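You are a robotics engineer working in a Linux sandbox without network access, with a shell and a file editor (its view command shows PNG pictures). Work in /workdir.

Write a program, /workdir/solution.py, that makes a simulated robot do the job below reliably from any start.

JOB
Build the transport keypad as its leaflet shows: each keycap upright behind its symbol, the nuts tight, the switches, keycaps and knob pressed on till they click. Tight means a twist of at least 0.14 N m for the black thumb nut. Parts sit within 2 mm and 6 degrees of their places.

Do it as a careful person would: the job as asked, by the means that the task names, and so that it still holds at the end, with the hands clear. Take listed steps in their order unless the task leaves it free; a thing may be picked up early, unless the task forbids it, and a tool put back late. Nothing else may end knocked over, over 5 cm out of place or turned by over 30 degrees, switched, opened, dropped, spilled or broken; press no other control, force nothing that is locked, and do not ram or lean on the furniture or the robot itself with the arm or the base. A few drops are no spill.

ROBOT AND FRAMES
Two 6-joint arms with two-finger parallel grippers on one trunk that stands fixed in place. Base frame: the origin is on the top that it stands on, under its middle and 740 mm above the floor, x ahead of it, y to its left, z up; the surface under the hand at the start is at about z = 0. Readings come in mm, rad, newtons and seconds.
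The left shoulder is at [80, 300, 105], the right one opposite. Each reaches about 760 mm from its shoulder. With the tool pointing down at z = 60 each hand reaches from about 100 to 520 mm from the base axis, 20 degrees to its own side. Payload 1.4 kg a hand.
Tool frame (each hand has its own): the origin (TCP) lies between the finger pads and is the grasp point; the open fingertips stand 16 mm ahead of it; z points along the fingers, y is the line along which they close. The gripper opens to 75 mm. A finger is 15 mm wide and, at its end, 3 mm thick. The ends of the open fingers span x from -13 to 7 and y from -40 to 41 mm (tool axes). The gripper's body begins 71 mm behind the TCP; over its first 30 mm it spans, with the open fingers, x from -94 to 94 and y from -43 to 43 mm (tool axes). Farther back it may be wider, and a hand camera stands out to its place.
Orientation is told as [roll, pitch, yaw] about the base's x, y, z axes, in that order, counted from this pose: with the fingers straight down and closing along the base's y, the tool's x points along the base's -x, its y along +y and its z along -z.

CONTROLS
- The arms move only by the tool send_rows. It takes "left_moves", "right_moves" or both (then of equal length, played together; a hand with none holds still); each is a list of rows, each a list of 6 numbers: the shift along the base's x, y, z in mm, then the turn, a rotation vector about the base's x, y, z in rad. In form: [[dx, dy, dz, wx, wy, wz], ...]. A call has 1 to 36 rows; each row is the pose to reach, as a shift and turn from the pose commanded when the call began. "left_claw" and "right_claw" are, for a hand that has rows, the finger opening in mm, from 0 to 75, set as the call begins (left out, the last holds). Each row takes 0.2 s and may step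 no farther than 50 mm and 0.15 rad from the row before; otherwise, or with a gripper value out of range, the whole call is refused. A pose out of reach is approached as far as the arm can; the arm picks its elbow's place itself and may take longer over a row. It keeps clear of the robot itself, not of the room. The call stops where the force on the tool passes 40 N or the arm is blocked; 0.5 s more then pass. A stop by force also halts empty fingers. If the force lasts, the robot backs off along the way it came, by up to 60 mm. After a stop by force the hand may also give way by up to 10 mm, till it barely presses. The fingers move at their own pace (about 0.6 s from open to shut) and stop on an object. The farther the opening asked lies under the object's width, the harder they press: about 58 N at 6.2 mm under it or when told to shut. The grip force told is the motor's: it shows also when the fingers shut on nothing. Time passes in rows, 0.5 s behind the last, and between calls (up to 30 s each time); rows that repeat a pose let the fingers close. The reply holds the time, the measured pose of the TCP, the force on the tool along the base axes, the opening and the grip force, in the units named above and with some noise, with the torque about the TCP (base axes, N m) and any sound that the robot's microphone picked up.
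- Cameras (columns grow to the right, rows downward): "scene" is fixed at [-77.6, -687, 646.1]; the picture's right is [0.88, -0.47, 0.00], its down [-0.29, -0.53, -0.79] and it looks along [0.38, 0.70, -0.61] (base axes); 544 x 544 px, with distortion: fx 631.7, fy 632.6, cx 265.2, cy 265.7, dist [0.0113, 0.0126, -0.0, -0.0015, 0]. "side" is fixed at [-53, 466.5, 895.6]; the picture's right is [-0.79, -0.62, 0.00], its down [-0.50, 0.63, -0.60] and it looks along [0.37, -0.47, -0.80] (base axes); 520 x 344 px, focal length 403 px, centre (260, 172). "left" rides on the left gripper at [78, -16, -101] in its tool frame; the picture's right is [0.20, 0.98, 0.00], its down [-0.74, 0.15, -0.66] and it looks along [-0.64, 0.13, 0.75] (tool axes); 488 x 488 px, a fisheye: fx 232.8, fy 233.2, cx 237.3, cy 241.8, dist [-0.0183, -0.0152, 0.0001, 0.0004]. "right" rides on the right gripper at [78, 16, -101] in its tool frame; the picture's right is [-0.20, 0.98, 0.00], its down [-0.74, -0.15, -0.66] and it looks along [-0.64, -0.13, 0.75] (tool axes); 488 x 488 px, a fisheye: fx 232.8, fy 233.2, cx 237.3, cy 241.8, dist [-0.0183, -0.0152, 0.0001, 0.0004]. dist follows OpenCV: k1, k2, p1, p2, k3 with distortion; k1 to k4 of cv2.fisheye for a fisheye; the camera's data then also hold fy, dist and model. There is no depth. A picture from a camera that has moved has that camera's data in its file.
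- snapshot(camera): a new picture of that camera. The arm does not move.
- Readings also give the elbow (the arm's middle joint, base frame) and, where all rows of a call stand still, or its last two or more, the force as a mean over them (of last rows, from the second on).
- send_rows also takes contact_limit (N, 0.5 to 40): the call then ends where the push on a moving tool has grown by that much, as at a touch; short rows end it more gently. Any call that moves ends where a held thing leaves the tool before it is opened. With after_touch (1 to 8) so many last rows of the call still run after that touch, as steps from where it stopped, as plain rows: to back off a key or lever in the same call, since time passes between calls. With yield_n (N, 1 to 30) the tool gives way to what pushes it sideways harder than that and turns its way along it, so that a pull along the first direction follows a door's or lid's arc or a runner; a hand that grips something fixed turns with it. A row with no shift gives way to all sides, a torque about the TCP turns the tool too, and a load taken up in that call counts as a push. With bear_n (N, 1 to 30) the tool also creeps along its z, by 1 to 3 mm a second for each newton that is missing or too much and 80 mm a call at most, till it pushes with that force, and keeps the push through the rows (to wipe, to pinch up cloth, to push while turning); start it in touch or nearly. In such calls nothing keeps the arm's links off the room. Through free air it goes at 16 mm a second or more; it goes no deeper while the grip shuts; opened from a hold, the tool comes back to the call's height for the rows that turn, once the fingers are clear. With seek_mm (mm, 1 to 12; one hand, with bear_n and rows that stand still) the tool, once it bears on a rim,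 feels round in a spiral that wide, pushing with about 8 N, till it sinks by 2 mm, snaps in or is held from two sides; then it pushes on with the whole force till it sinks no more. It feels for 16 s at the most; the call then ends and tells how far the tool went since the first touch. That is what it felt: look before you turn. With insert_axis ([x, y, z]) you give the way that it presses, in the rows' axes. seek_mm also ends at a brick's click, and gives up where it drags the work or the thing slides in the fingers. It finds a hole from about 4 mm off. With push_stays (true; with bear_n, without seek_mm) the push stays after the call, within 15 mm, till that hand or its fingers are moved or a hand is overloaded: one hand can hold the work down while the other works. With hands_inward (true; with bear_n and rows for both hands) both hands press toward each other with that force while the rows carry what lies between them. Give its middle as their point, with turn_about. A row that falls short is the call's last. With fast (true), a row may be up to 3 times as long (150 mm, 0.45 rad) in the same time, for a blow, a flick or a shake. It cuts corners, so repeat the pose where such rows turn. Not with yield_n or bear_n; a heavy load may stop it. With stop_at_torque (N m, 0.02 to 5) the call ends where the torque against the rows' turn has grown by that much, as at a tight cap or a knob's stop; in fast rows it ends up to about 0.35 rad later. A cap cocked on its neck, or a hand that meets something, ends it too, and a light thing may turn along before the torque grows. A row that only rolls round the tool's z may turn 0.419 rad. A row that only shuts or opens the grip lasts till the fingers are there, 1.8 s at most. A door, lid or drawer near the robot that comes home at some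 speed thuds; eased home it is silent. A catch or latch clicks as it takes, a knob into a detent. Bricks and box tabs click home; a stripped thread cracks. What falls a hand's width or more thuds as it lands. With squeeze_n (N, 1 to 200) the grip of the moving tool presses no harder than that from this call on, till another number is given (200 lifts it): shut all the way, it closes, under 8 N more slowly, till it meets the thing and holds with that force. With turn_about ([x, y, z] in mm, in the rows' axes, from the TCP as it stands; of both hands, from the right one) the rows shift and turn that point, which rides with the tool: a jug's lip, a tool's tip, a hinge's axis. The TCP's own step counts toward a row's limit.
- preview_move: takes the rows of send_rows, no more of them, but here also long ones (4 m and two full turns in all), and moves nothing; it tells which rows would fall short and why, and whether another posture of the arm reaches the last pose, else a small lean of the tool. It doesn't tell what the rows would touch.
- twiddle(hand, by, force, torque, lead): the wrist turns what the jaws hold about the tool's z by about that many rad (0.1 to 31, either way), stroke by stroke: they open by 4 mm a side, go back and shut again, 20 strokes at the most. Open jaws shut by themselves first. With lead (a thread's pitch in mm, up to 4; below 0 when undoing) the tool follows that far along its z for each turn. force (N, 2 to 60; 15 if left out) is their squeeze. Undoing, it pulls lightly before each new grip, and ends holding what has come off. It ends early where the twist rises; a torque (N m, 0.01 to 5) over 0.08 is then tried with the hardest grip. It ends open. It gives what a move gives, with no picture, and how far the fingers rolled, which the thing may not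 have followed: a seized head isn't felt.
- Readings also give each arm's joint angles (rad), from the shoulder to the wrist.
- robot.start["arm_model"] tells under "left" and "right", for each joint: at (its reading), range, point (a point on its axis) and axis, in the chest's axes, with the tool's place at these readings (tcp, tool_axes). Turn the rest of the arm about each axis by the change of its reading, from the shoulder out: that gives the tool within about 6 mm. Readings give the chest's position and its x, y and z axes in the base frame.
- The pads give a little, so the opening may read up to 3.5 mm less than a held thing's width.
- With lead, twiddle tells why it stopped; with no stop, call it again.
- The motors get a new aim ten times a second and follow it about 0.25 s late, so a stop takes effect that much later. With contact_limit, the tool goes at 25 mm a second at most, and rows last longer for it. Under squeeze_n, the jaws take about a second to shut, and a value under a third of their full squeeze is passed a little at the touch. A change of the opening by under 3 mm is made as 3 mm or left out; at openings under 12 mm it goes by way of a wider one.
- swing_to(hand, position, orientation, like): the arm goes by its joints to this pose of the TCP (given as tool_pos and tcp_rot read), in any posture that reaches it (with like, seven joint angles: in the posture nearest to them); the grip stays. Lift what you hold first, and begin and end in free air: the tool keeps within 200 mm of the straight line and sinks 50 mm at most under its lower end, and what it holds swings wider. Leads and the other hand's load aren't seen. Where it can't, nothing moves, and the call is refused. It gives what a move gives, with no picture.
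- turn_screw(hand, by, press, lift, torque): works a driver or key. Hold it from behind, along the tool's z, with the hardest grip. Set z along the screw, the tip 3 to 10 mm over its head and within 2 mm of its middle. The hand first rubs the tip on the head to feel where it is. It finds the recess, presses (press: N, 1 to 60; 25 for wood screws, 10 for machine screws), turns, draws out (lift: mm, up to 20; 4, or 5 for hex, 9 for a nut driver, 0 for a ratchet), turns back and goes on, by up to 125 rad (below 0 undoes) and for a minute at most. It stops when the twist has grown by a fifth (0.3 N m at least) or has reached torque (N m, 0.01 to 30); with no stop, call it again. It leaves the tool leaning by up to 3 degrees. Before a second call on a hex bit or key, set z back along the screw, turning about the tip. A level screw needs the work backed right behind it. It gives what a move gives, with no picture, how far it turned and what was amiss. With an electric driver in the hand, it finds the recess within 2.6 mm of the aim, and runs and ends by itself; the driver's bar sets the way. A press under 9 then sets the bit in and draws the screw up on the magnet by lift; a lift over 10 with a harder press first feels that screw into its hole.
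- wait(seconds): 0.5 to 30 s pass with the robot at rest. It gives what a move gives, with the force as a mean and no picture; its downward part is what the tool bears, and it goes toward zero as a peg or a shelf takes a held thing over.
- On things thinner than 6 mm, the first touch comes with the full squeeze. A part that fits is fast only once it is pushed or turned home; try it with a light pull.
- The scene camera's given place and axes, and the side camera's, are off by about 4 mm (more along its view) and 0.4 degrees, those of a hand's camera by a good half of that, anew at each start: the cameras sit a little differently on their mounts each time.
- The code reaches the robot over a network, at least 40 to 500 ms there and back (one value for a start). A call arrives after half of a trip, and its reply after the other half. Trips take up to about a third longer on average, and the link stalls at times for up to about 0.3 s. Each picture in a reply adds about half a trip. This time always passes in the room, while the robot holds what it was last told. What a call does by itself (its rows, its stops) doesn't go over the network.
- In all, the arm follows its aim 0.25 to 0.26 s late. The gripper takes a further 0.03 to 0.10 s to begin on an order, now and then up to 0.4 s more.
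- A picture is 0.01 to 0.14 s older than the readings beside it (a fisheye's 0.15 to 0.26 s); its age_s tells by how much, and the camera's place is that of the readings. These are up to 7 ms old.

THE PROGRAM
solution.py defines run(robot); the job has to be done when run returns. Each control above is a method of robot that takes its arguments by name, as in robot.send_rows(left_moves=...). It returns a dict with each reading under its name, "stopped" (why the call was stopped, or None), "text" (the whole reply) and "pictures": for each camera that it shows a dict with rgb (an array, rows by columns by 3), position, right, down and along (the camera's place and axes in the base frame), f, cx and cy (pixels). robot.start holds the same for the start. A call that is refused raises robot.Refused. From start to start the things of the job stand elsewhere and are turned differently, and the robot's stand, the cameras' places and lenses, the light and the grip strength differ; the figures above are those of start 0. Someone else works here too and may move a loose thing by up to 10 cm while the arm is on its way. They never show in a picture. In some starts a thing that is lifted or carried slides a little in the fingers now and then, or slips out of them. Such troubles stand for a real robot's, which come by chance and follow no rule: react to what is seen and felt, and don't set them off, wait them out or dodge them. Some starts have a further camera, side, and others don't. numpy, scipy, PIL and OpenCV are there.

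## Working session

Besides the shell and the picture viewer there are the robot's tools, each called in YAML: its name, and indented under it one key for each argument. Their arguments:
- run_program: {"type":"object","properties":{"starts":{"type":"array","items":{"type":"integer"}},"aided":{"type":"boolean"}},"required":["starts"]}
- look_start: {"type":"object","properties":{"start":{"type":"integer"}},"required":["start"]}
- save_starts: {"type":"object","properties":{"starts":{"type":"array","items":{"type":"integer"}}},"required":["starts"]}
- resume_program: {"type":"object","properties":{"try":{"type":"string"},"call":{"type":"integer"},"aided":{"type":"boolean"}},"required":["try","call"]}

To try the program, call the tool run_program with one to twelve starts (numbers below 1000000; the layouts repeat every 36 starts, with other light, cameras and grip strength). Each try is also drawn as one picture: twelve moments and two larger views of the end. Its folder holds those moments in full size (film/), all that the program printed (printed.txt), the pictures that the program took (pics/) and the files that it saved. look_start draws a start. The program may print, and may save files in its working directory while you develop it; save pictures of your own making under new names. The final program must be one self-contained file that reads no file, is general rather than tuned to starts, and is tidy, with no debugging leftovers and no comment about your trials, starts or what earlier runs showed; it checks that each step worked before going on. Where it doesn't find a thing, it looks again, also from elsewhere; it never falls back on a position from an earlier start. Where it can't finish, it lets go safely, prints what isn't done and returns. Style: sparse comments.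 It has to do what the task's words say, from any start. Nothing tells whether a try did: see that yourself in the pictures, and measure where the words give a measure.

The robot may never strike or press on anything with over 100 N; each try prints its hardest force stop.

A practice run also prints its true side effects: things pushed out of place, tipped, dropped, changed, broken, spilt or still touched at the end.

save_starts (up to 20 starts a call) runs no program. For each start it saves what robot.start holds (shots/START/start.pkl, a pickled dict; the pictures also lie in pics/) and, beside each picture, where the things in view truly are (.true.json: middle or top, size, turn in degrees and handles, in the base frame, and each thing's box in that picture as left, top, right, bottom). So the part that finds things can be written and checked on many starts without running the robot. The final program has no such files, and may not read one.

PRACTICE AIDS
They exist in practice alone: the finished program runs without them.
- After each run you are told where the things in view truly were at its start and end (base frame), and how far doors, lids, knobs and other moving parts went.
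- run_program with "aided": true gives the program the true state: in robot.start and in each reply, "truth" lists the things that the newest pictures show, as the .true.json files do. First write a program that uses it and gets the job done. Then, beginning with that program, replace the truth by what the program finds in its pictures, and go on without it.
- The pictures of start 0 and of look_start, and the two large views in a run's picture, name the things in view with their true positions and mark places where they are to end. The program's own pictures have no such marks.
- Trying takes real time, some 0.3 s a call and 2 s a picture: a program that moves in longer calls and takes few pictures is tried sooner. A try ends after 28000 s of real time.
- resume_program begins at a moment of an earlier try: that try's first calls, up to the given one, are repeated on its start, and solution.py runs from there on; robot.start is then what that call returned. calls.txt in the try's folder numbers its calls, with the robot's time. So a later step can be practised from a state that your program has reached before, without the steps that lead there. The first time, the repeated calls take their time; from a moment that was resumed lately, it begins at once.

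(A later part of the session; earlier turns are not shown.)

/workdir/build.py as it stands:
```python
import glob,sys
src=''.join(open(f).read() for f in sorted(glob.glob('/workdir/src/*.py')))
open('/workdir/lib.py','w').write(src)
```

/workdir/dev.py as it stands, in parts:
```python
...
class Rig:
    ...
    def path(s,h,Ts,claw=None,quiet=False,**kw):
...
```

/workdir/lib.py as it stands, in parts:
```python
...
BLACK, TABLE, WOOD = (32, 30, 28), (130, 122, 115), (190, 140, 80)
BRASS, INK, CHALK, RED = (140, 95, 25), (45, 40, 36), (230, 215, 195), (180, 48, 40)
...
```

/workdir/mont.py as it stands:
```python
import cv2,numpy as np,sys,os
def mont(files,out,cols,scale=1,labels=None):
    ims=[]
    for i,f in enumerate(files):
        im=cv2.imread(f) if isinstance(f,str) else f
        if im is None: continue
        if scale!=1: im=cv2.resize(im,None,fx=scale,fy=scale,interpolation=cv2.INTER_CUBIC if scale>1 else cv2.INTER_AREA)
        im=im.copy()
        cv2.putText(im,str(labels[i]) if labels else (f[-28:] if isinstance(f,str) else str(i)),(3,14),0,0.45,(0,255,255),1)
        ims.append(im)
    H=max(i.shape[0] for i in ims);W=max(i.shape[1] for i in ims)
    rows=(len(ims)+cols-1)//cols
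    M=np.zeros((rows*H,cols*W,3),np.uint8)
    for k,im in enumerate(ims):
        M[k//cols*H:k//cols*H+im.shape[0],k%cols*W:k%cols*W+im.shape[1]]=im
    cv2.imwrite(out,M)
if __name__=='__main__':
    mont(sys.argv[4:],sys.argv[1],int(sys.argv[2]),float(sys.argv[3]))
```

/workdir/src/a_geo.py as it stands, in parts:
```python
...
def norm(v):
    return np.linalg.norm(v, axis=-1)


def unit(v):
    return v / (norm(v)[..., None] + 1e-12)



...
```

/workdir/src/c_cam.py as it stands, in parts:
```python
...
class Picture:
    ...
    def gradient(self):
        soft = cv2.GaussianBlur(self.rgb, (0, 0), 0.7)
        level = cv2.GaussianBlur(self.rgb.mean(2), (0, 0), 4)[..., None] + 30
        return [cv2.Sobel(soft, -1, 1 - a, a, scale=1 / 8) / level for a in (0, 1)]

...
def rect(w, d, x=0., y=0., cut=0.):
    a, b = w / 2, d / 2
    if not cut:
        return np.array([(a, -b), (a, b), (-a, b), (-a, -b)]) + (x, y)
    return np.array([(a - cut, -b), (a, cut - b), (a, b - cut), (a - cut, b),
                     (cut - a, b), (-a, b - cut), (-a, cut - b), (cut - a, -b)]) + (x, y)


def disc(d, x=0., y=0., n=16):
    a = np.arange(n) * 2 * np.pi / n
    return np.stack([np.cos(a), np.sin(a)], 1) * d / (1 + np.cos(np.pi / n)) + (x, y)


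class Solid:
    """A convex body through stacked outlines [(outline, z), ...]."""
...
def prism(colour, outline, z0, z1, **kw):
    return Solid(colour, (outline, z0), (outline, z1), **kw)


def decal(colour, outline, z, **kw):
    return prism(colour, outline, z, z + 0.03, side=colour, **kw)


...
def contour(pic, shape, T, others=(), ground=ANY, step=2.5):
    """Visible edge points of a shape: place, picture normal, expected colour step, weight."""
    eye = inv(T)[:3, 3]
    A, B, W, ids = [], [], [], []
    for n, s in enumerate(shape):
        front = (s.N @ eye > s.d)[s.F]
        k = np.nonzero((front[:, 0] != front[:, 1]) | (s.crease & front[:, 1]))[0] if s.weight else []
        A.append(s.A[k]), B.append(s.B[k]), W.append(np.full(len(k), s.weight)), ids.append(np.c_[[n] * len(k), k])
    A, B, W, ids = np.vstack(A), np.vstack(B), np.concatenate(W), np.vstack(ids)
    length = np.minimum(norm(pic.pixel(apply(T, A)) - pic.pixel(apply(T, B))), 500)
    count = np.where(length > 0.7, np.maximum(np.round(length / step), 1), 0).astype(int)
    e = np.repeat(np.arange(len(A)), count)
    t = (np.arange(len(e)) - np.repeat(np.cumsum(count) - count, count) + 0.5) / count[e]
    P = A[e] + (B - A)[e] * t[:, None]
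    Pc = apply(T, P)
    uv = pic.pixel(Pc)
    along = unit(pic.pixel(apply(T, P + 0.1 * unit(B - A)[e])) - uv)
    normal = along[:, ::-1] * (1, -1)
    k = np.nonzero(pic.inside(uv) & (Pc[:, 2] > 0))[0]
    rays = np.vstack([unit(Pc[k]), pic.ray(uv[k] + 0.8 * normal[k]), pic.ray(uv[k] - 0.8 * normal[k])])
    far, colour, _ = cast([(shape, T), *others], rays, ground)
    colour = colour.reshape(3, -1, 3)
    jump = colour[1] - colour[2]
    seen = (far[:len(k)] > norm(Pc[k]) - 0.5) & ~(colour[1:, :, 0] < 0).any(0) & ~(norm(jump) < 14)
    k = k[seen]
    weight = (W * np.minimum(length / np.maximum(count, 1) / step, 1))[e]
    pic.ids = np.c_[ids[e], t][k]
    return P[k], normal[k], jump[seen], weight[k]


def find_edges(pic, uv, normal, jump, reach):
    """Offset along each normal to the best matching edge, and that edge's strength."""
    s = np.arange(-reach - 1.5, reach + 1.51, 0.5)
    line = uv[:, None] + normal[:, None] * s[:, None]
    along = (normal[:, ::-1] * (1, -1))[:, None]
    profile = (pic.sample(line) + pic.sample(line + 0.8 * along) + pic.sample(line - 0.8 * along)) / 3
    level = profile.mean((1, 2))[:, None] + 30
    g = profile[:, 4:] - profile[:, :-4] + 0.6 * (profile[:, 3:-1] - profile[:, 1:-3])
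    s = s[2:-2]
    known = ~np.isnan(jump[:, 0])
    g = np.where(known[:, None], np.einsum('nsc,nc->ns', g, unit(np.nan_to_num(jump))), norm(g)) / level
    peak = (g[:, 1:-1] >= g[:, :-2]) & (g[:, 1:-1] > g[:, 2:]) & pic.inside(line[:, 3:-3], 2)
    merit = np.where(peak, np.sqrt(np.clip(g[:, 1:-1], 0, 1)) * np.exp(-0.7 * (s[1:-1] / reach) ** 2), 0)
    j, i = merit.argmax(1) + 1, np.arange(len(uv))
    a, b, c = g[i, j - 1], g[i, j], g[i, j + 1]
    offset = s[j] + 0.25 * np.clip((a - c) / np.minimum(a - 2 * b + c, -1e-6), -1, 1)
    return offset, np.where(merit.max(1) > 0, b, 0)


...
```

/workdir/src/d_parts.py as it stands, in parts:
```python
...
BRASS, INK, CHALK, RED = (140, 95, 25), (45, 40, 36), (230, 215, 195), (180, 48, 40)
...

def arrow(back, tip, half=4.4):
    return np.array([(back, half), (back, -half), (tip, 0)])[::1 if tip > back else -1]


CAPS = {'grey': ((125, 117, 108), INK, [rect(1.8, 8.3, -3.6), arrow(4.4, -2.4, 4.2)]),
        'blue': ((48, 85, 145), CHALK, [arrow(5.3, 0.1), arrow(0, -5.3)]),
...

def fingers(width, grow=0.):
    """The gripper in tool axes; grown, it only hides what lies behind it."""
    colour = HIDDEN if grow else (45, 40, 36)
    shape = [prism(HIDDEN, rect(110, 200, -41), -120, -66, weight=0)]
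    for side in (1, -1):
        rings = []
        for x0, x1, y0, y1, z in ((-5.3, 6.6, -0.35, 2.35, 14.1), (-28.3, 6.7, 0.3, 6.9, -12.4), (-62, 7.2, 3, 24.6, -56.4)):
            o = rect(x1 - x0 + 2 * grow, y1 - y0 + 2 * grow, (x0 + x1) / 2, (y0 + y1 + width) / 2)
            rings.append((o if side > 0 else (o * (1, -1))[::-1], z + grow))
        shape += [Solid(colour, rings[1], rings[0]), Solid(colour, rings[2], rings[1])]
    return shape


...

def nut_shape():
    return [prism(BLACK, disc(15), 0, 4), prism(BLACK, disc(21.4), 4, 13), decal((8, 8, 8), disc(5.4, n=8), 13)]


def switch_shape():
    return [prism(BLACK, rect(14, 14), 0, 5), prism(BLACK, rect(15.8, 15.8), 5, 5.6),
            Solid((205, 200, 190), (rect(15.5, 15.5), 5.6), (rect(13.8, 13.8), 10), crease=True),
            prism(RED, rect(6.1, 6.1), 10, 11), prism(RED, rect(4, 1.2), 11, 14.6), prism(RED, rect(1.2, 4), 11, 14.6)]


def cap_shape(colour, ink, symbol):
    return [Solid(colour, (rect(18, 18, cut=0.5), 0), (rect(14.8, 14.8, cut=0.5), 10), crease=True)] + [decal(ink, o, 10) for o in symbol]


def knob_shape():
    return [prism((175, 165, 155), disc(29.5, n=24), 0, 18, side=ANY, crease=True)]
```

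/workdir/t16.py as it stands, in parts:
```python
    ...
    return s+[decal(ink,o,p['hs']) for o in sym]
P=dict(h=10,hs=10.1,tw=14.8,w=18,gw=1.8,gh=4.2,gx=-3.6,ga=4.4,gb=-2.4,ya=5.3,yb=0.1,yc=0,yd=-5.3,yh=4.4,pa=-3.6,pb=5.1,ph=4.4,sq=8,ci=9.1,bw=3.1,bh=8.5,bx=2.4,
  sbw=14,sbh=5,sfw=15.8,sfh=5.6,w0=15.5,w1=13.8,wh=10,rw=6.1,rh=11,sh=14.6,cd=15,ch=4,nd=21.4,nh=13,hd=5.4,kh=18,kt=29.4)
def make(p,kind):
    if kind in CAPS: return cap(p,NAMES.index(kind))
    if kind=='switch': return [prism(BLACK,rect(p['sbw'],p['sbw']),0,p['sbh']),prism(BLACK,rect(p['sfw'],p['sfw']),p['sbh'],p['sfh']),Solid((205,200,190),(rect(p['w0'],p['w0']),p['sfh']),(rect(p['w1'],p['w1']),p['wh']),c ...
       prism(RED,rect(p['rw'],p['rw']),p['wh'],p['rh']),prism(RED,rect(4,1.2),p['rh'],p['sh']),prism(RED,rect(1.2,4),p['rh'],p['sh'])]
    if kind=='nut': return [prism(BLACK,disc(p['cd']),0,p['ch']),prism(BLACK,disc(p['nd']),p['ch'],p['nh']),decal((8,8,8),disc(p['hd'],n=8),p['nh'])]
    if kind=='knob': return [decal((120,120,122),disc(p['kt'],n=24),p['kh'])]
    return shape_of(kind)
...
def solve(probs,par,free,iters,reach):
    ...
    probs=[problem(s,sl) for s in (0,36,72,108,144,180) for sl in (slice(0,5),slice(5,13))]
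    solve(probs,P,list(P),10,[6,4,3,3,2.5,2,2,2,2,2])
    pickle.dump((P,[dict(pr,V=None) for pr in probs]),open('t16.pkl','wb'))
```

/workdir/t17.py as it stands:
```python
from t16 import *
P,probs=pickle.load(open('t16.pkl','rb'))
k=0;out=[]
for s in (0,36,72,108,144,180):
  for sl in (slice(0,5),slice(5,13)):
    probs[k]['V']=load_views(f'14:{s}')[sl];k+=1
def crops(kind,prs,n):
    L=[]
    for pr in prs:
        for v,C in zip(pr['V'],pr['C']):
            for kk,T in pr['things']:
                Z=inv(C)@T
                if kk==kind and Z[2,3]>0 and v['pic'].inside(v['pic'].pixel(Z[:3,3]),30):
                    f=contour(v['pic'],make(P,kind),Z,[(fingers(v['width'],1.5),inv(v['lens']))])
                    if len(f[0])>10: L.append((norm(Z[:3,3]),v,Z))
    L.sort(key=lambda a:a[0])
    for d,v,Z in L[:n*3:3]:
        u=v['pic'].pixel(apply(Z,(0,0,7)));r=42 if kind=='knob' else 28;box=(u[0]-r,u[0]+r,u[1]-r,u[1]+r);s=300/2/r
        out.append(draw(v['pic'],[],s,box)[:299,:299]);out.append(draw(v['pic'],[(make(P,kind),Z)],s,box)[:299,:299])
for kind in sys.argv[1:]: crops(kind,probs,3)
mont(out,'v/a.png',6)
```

View /workdir/v/a.png

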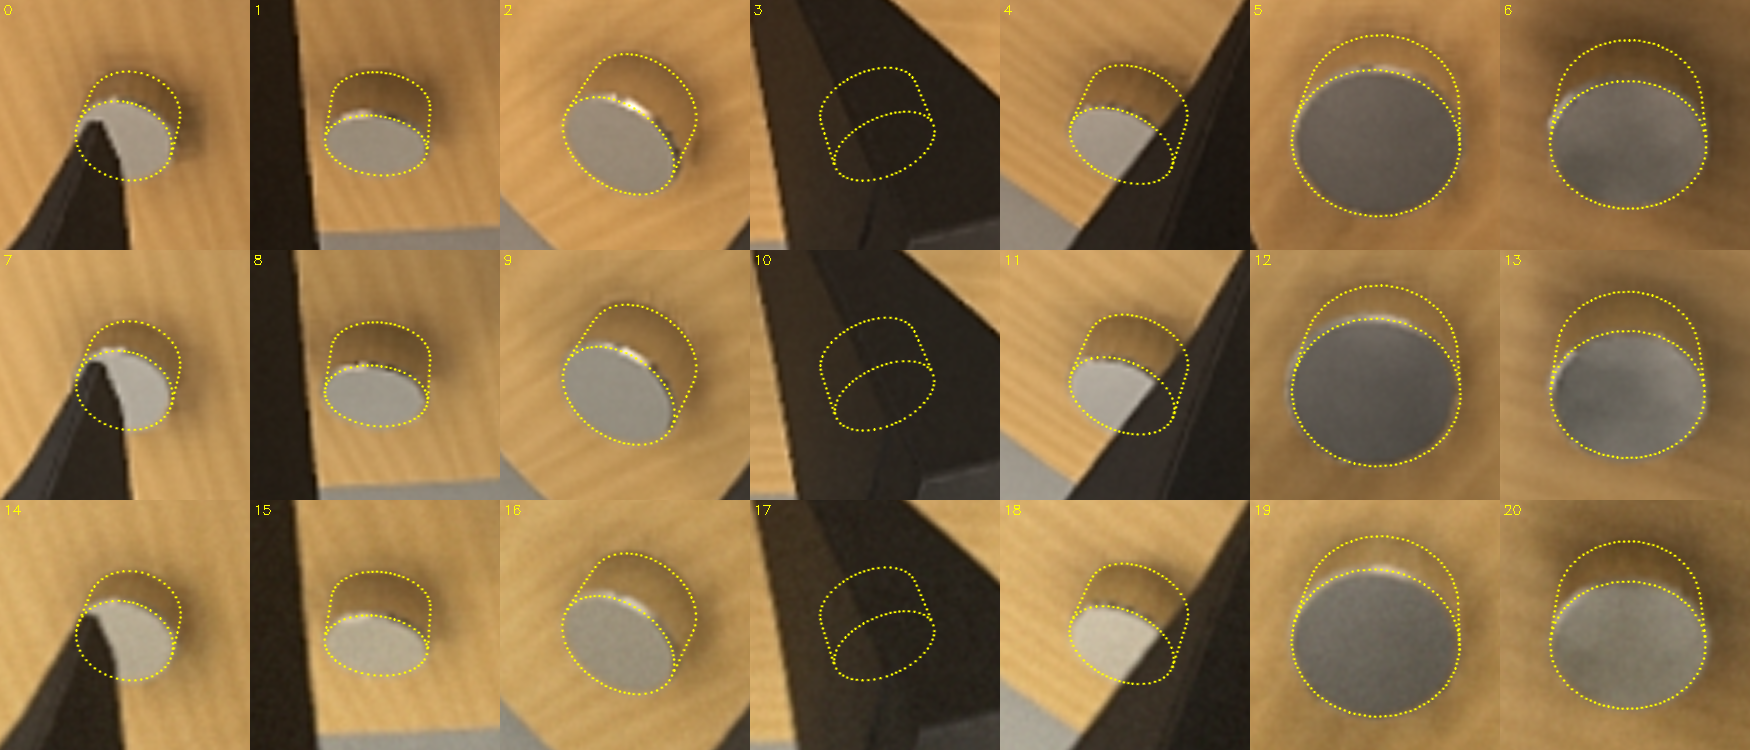

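```bash
cd /workdir && python - <<'EOF'
s=open('src/c_cam.py').read()
s=s.replace('''    jump = colour[1] - colour[2]
    seen = (far[:len(k)] > norm(Pc[k]) - 0.5) & ~(colour[1:, :, 0] < 0).any(0) & ~(norm(jump) < 14)
''','''    jump = np.log((colour[1] + 20) / (colour[2] + 20))
    seen = (far[:len(k)] > norm(Pc[k]) - 0.5) & ~(colour[1:, :, 0] < 0).any(0) & ~(norm(jump) < 0.15)
    jump = unit(jump - 0.5 * jump.mean(1, keepdims=True))
''')
s=s.replace('''    level = profile.mean((1, 2))[:, None] + 30
    g = profile[:, 4:] - profile[:, :-4] + 0.6 * (profile[:, 3:-1] - profile[:, 1:-3])
    s = s[2:-2]
    known = ~np.isnan(jump[:, 0])
    g = np.where(known[:, None], np.einsum('nsc,nc->ns', g, unit(np.nan_to_num(jump))), norm(g)) / level
''','''    profile /= profile.mean(1, keepdims=True) + 30
    g = profile[:, 4:] - profile[:, :-4] + 0.6 * (profile[:, 3:-1] - profile[:, 1:-3])
    s = s[2:-2]
    g = np.where(np.isnan(jump[:, :1]), norm(g), np.einsum('nsc,nc->ns', g, jump))
''')
s=s.replace("level = cv2.GaussianBlur(self.rgb.mean(2), (0, 0), 4)[..., None] + 30","level = cv2.GaussianBlur(self.rgb, (0, 0), 4) + 30")
s=s.replace('''    known = ~np.isnan(jump[:, 0])
    match = np.einsum('mnc,nc->mn', g, unit(np.nan_to_num(jump)).astype(np.float32))
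    match[:, ~known] = 0.7 * norm(g[:, ~known])
''','''    match, unknown = np.einsum('mnc,nc->mn', g, jump.astype(np.float32)), np.isnan(jump[:, 0])
    match[:, unknown] = 0.7 * norm(g[:, unknown])
''')
open('src/c_cam.py','w').write(s)
s=open('t16.py').read()
a=s.index("    if kind=='switch'");b=s.index("    if kind=='nut'")
s=s[:a]+"""    if kind=='switch': return [prism(BLACK,rect(13.4,13.4),0,p['sbh'],weight=.3),prism((60,52,42),rect(p['sfw'],p['sfw']),p['sbh'],p['sfh'],weight=.5),prism((205,200,190),rect(p['w1'],p['w1']),p['sfh'],p['wh'],side=(160,152,140),crease=True),
       prism(RED,rect(p['rw'],p['rw']),p['wh'],p['rh']),prism(RED,rect(4,1.2),p['rh'],p['sh']),prism(RED,rect(1.2,4),p['rh'],p['sh'])]
"""+s[b:]
s=s.replace("decal((120,120,122),disc(p['kt'],n=24),p['kh'])","decal((145,143,145),disc(p['kt'],n=24),p['kh'])")
s=s.replace("sbw=14,sbh=5,sfw=15.8,sfh=5.6,w0=15.5,w1=13.8,wh=10,rw=6.1,rh=11,sh=14.6,cd=15,ch=4,nd=21.4,nh=13,hd=5.4,kh=18,kt=29.4","sbh=4,sfw=15.5,sfh=4.8,w1=13.8,wh=9.9,rw=5.8,rh=11.5,sh=14.3,cd=14,ch=4.2,nd=20.5,nh=11.8,hd=5.2,kh=16,kt=30").replace("h=10,hs=10.1,tw=14.8,w=18","h=9.6,hs=10.1,tw=14.75,w=17.5")
s=s.replace("solve(probs,P,list(P),10,[6,4,3,3,2.5,2,2,2,2,2])","solve(probs,P,list(P),7,[6,4,3,2.5,2,2,2])")
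open('t16.py','w').write(s)
EOF
python build.py; time python t16.py;  python t17.py switch knob grey
```

```text
0 step 0.75 rack 0.44 plate 0.43 switch 0.71 tray 0.57 nut 0.91 grey 0.88 blue 0.87 green 0.95 white 0.73 red 0.85 yellow 0.82 purple 0.95 knob 0.67
1 step 0.21 rack 0.62 plate 0.48 switch 0.74 tray 0.70 nut 0.93 grey 0.91 blue 0.89 green 0.96 white 0.75 red 0.91 yellow 0.84 purple 0.97 knob 0.69
2 step 0.13 rack 0.65 plate 0.48 switch 0.75 tray 0.71 nut 0.93 grey 0.90 blue 0.90 green 0.96 white 0.76 red 0.93 yellow 0.84 purple 0.97 knob 0.69
3 step 0.92 rack 0.66 plate 0.48 switch 0.75 tray 0.72 nut 0.93 grey 0.90 blue 0.93 green 0.96 white 0.76 red 0.93 yellow 0.84 purple 0.97 knob 0.69
4 step 0.31 rack 0.67 plate 0.47 switch 0.75 tray 0.72 nut 0.93 grey 0.90 blue 0.93 green 0.96 white 0.76 red 0.94 yellow 0.84 purple 0.97 knob 0.69
5 step 0.27 rack 0.68 plate 0.47 switch 0.76 tray 0.73 nut 0.93 grey 0.90 blue 0.93 green 0.96 white 0.76 red 0.94 yellow 0.84 purple 0.97 knob 0.68
6 step 0.20 rack 0.68 plate 0.47 switch 0.77 tray 0.73 nut 0.93 grey 0.90 blue 0.93 green 0.96 white 0.76 red 0.94 yellow 0.83 purple 0.97 knob 0.68
h=9.54(0.02), hs=10.07(0.02), tw=14.73(0.01), w=17.49(0.02), gw=1.83(0.05), gh=4.07(0.04), gx=-3.54(0.03), ga=4.35(0.04), gb=-2.21(0.10), ya=5.40(0.02), yb=0.33(0.05), yc=0.16(0.03), yd=-5.17(0.05), yh=4.68(0.04), pa=-3.80(0.04), pb=5.36(0.11), ph=4.38(0.05), sq=7.85(0.03), ci=9.16(0.03), bw=3.01(0.03), bh=8.58(0.05), bx=2.46(0.02), sbh=3.19(0.07), sfw=15.81(0.03), sfh=4.92(0.05), w1=13.56(0.01), wh=9.68(0.05), rw=5.85(0.02), rh=11.09(0.06), sh=13.84(0.07), cd=14.23(0.13), ch=4.16(0.07), nd=20.52(0.03), nh=11.66(0.05), hd=5.21(0.04), kh=15.29(0.06), kt=30.31(0.03)
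real	1m37.842s
user	2m31.664s
sys	0m0.830s
```

View /workdir/v/a.png

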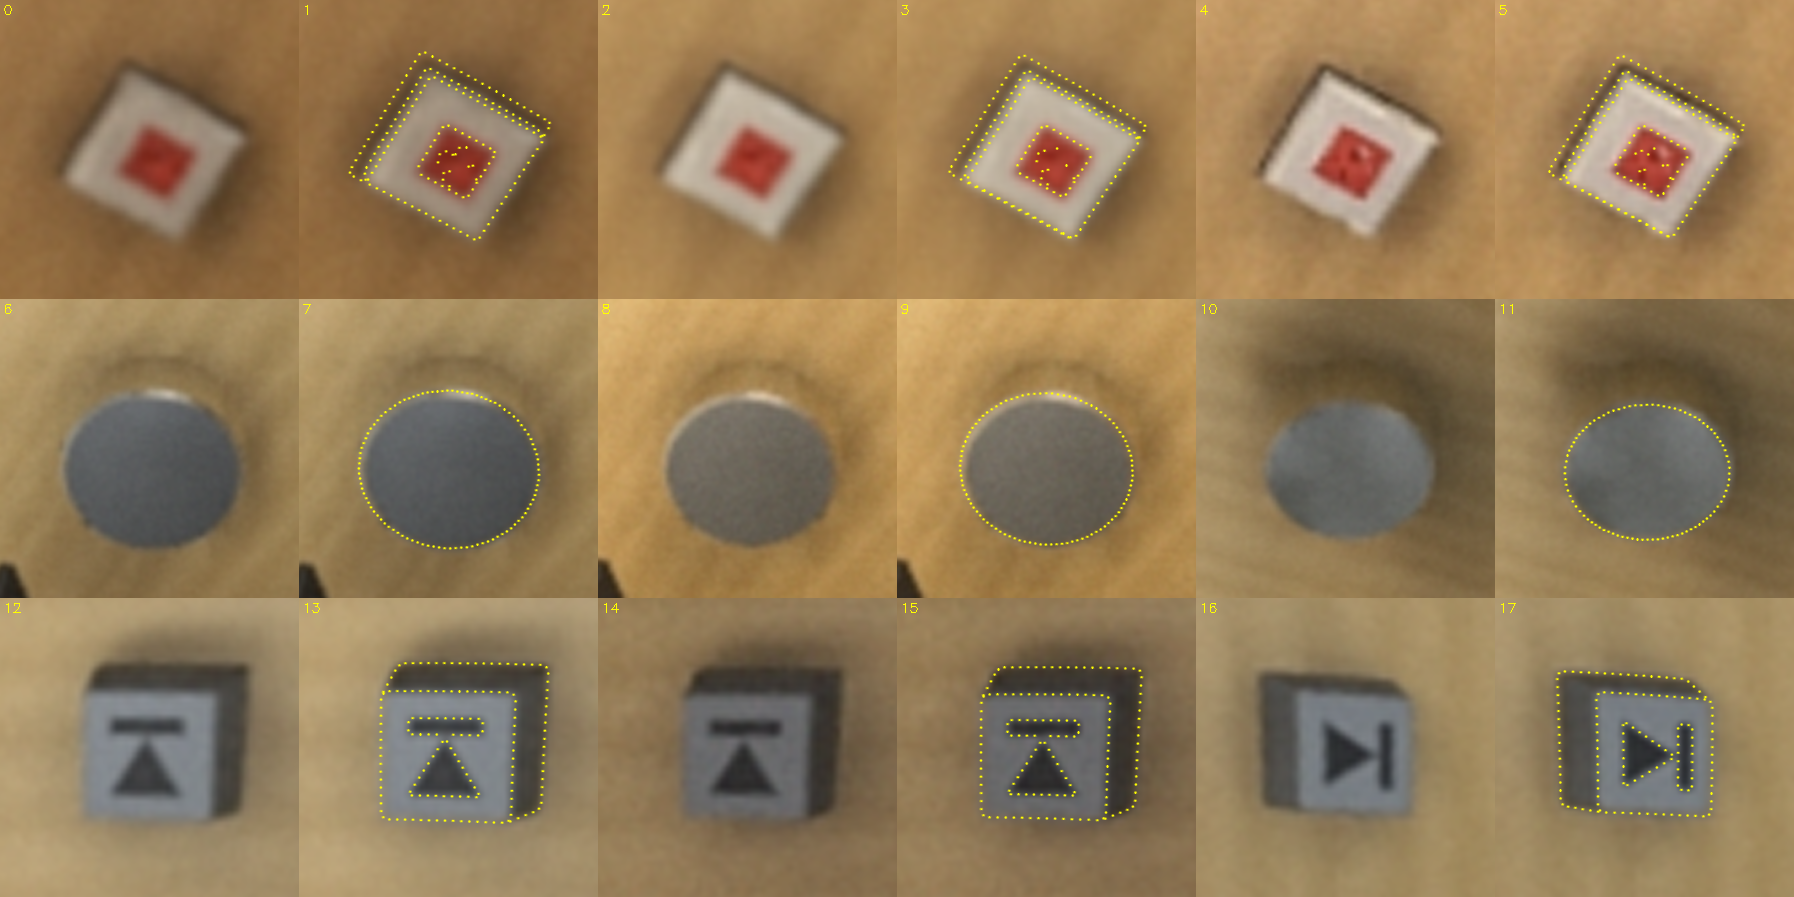

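```bash
cd /workdir && python - <<'EOF'
s=open('src/d_parts.py').read()
a=s.index("def nut_shape")
s=s[:a]+'''def nut_shape():
    return [prism(BLACK, disc(14.2), 0, 4.5), prism(BLACK, disc(20.6), 4.5, 12.1), decal((8, 8, 8), disc(5.2, n=8), 12.1)]


def switch_shape():
    return [prism(BLACK, rect(13.4, 13.4), 0, 3.6, weight=0.3), prism((60, 52, 42), rect(15.8, 15.8), 3.6, 5.3, weight=0.5),
            prism((205, 200, 190), rect(13.6, 13.6), 5.3, 10.1, side=(160, 152, 140), crease=True),
            prism(RED, rect(5.85, 5.85), 10.1, 11.5), prism(RED, rect(4, 1.2), 11.5, 14.3), prism(RED, rect(1.2, 4), 11.5, 14.3)]


def cap_shape(colour, ink, symbol):
    return [Solid(colour, (rect(17.6, 17.6, cut=0.5), 0), (rect(14.75, 14.75, cut=0.5), 10), crease=True)] + [decal(ink, o, 10.4) for o in symbol]


def knob_shape():
    return [prism((145, 143, 145), disc(30.2, n=24), 15.7, 15.8, side=(145, 143, 145))]

'''
a=s.index("CAPS = {");b=s.index("def fingers")
s=s[:a]+'''CAPS = {'grey': ((125, 120, 115), INK, [rect(1.8, 8.1, -3.55), arrow(4.35, -2.2, 4.1)]),
        'blue': ((48, 85, 145), CHALK, [arrow(5.4, 0.3), arrow(0.15, -5.2)]),
        'green': ((55, 132, 62), CHALK, [arrow(-3.8, 5.3, 4.4)]),
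        'white': ((215, 205, 190), INK, [rect(7.85, 7.85)]),
        'red': ((170, 45, 36), CHALK, [disc(9.15)]),
        'yellow': ((200, 150, 35), INK, [arrow(-5.4, -0.3), arrow(-0.15, 5.2)]),
        'purple': ((108, 48, 122), CHALK, [rect(3, 8.6, -2.45), rect(3, 8.6, 2.45)])}


'''+s[b:]
s=s.replace("half=4.4","half=4.65")
open('src/d_parts.py','w').write(s)
EOF
python build.py; python t12.py | cut -c1-150 | head -40; cp v/a.png v/lay.png; python - <<'EOF'
import sys;sys.path.insert(0,'/workdir')
import cv2
from mont import mont
mont([cv2.imread(f'/workdir/shots/{i}/pics/'+[f for f in __import__('os').listdir(f'/workdir/shots/{i}/pics') if f.endswith('scene.png')][0]) for i in (1,3,6,8,10,12,14,15,21,27,30,33)],'/workdir/v/b.png',4,0.9,labels=[str(i) for i in (1,3,6,8,10,12,14,15,21,27,30,33)])
EOF
```

```text
0 base  314   -1   20 y 154  | board  488  269   21 y 162 t 5 z0-43 | plate  379  267   19 y -90 t 0 z18-20 16 [] 
1 base  208   39   20 y-148  | board  380  420   26 y  92 t 7 z0-52 | plate  324  336   19 y -92 t 0 z18-20 16 [] 
2 base  260  135   20 y 167  | board  467  428   28 y  50 t 1 z16-39 | plate  372  373   19 y -88 t 0 z18-20 16 [] 
3 base  318  105   20 y-170  | board  450  441   26 y-133 t 7 z0-52 | plate  385  346   19 y -90 t 0 z18-20 16 [] 
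4 base  320   48   20 y-176  | board  476  454   27 y -86 t 0 z18-37 | plate  374  396   19 y -87 t 0 z18-20 16 [] 
5 base  341   34   20 y   8  | board  430  503   29 y -58 t 2 z17-40 | plate  385  391   19 y -91 t 0 z18-20 16 [] 
6 base  241 -171   20 y -46  | board  451  203   25 y 179 t11 z0-50 | plate  328  117   19 y -90 t 0 z18-20 16 [] 
7 base  359   35   20 y  -8  | board  338  379   26 y -88 t19 z8-44 | plate  377  372   19 y -87 t 0 z18-20 16 [] 
8 base  304 -189   20 y -12  | board  509  225   20 y-136 t 5 z0-39 | plate  377  185   19 y -86 t 0 z18-20 16 [] 
9 base  356   99   20 y -19  | board  422  421   29 y -85 t 2 z18-39 | plate  373  377   19 y -92 t 0 z18-20 16 [] 
10 base  249   18   20 y  -7  | board  426  433   26 y-161 t13 z0-53 | plate  319  349   19 y -88 t 0 z18-20 16 [] 
11 base  340   48   20 y -26  | board  422  443   28 y  98 t12 z0-56 | plate  379  333   19 y -87 t 0 z18-20 16 [] 
12 base  290  132   20 y-154  | board  466  629   23 y  50 t 6 z0-47 | plate  378  516   19 y -94 t 0 z18-20 16 [] 
13 base  225   36   20 y -18  | board  386  398   26 y  69 t 7 z0-51 | plate  329  298   19 y -88 t 0 z18-20 16 [] 
14 base  346   51   20 y -35  | board  413  473   29 y -54 t 2 z17-41 | plate  374  368   19 y -89 t 0 z18-20 16 [] 
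15 base  304  130   20 y-157  | board  401  593   29 y  86 t 0 z20-39 | plate  371  501   19 y -94 t 0 z18-20 16 [] 
16 base  306   25   20 y -14  | board  459  333   28 y  14 t14 z0-55 | plate  374  284   19 y -88 t 0 z18-20 16 [] 
17 base  330   35   20 y -15  | board  455  389   28 y   8 t 1 z16-40 | plate  377  313   19 y -87 t 0 z18-20 16 [] 
18 base  266   55   20 y -12  | board  416  381   29 y 115 t 1 z18-40 | plate  381  363   19 y -93 t 0 z18-20 16 [] 
19 base  309   23   20 y 175  | board  390  424   28 y 137 t 1 z16-41 | plate  331  349   19 y -89 t 0 z18-20 16 [] 
20 base  317   51   20 y-171  | board  422  327   29 y 110 t 1 z18-40 | plate  374  318   19 y -90 t 0 z18-20 16 [] 
21 base  285 -177   20 y-166  | board  423  174   26 y-135 t17 z0-53 | plate  325  134   19 y -87 t 0 z18-20 16 [] 
22 base  346   87   20 y-139  | board  355  500   28 y  96 t 8 z0-57 | plate  378  366   19 y -89 t 0 z18-20 16 [] 
23 base  220   62   20 y -28  | board  460  466   26 y  29 t 7 z0-51 | plate  335  387   19 y -89 t 0 z18-20 16 [] {'red keycap'}
24 base  287   50   20 y -22  | board  511  434   24 y -45 t 7 z0-49 | plate  380  389   19 y -90 t 0 z18-20 16 [] 
25 base  395   69   20 y -60  | board  433  389   29 y  66 t 2 z17-40 | plate  378  356   19 y -91 t 0 z18-20 16 [] 
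26 base  364   35   20 y-176  | board  504  418   25 y   8 t11 z0-50 | plate  379  338   19 y -94 t 0 z18-20 16 [] 
27 base  324 -175   20 y 176  | board  415  216   29 y 113 t 2 z18-40 | plate  380  162   19 y -88 t 0 z18-20 16 [] 
28 base  330   42   20 y -29  | board  386  475   29 y -75 t 0 z20-39 | plate  376  373   19 y -89 t 0 z18-20 16 [] 
29 base  260   88   20 y 158  | board  484  438   24 y-165 t10 z0-49 | plate  373  385   19 y -78 t 0 z18-20 16 [] 
30 base  256   24   20 y  -6  | board  483  430   27 y -95 t 0 z18-37 | plate  380  369   19 y -88 t 0 z18-20 16 [] 
31 base  239   92   20 y 140  | board  416  475   23 y 178 t 6 z0-45 | plate  323  366   19 y -91 t 0 z18-20 16 [] 
32 base  298   81   20 y  13  | board  446  415   28 y 173 t 1 z16-41 | plate  380  336   19 y -89 t 0 z18-20 16 [] 
33 base  258 -149   20 y 174  | board  503  213   25 y -48 t 7 z0-49 | plate  379  167   19 y -90 t 0 z18-20 16 [] 
34 base  324   89   20 y  14  | board  472  422   26 y   3 t11 z0-52 | plate  376  385   19 y -93 t 0 z18-20 16 [] 
35 base  338   67   20 y-175  | board  500  355   21 y 164 t 5 z0-42 | plate  379  367   19 y -90 t 0 z18-20 16 [] 
```

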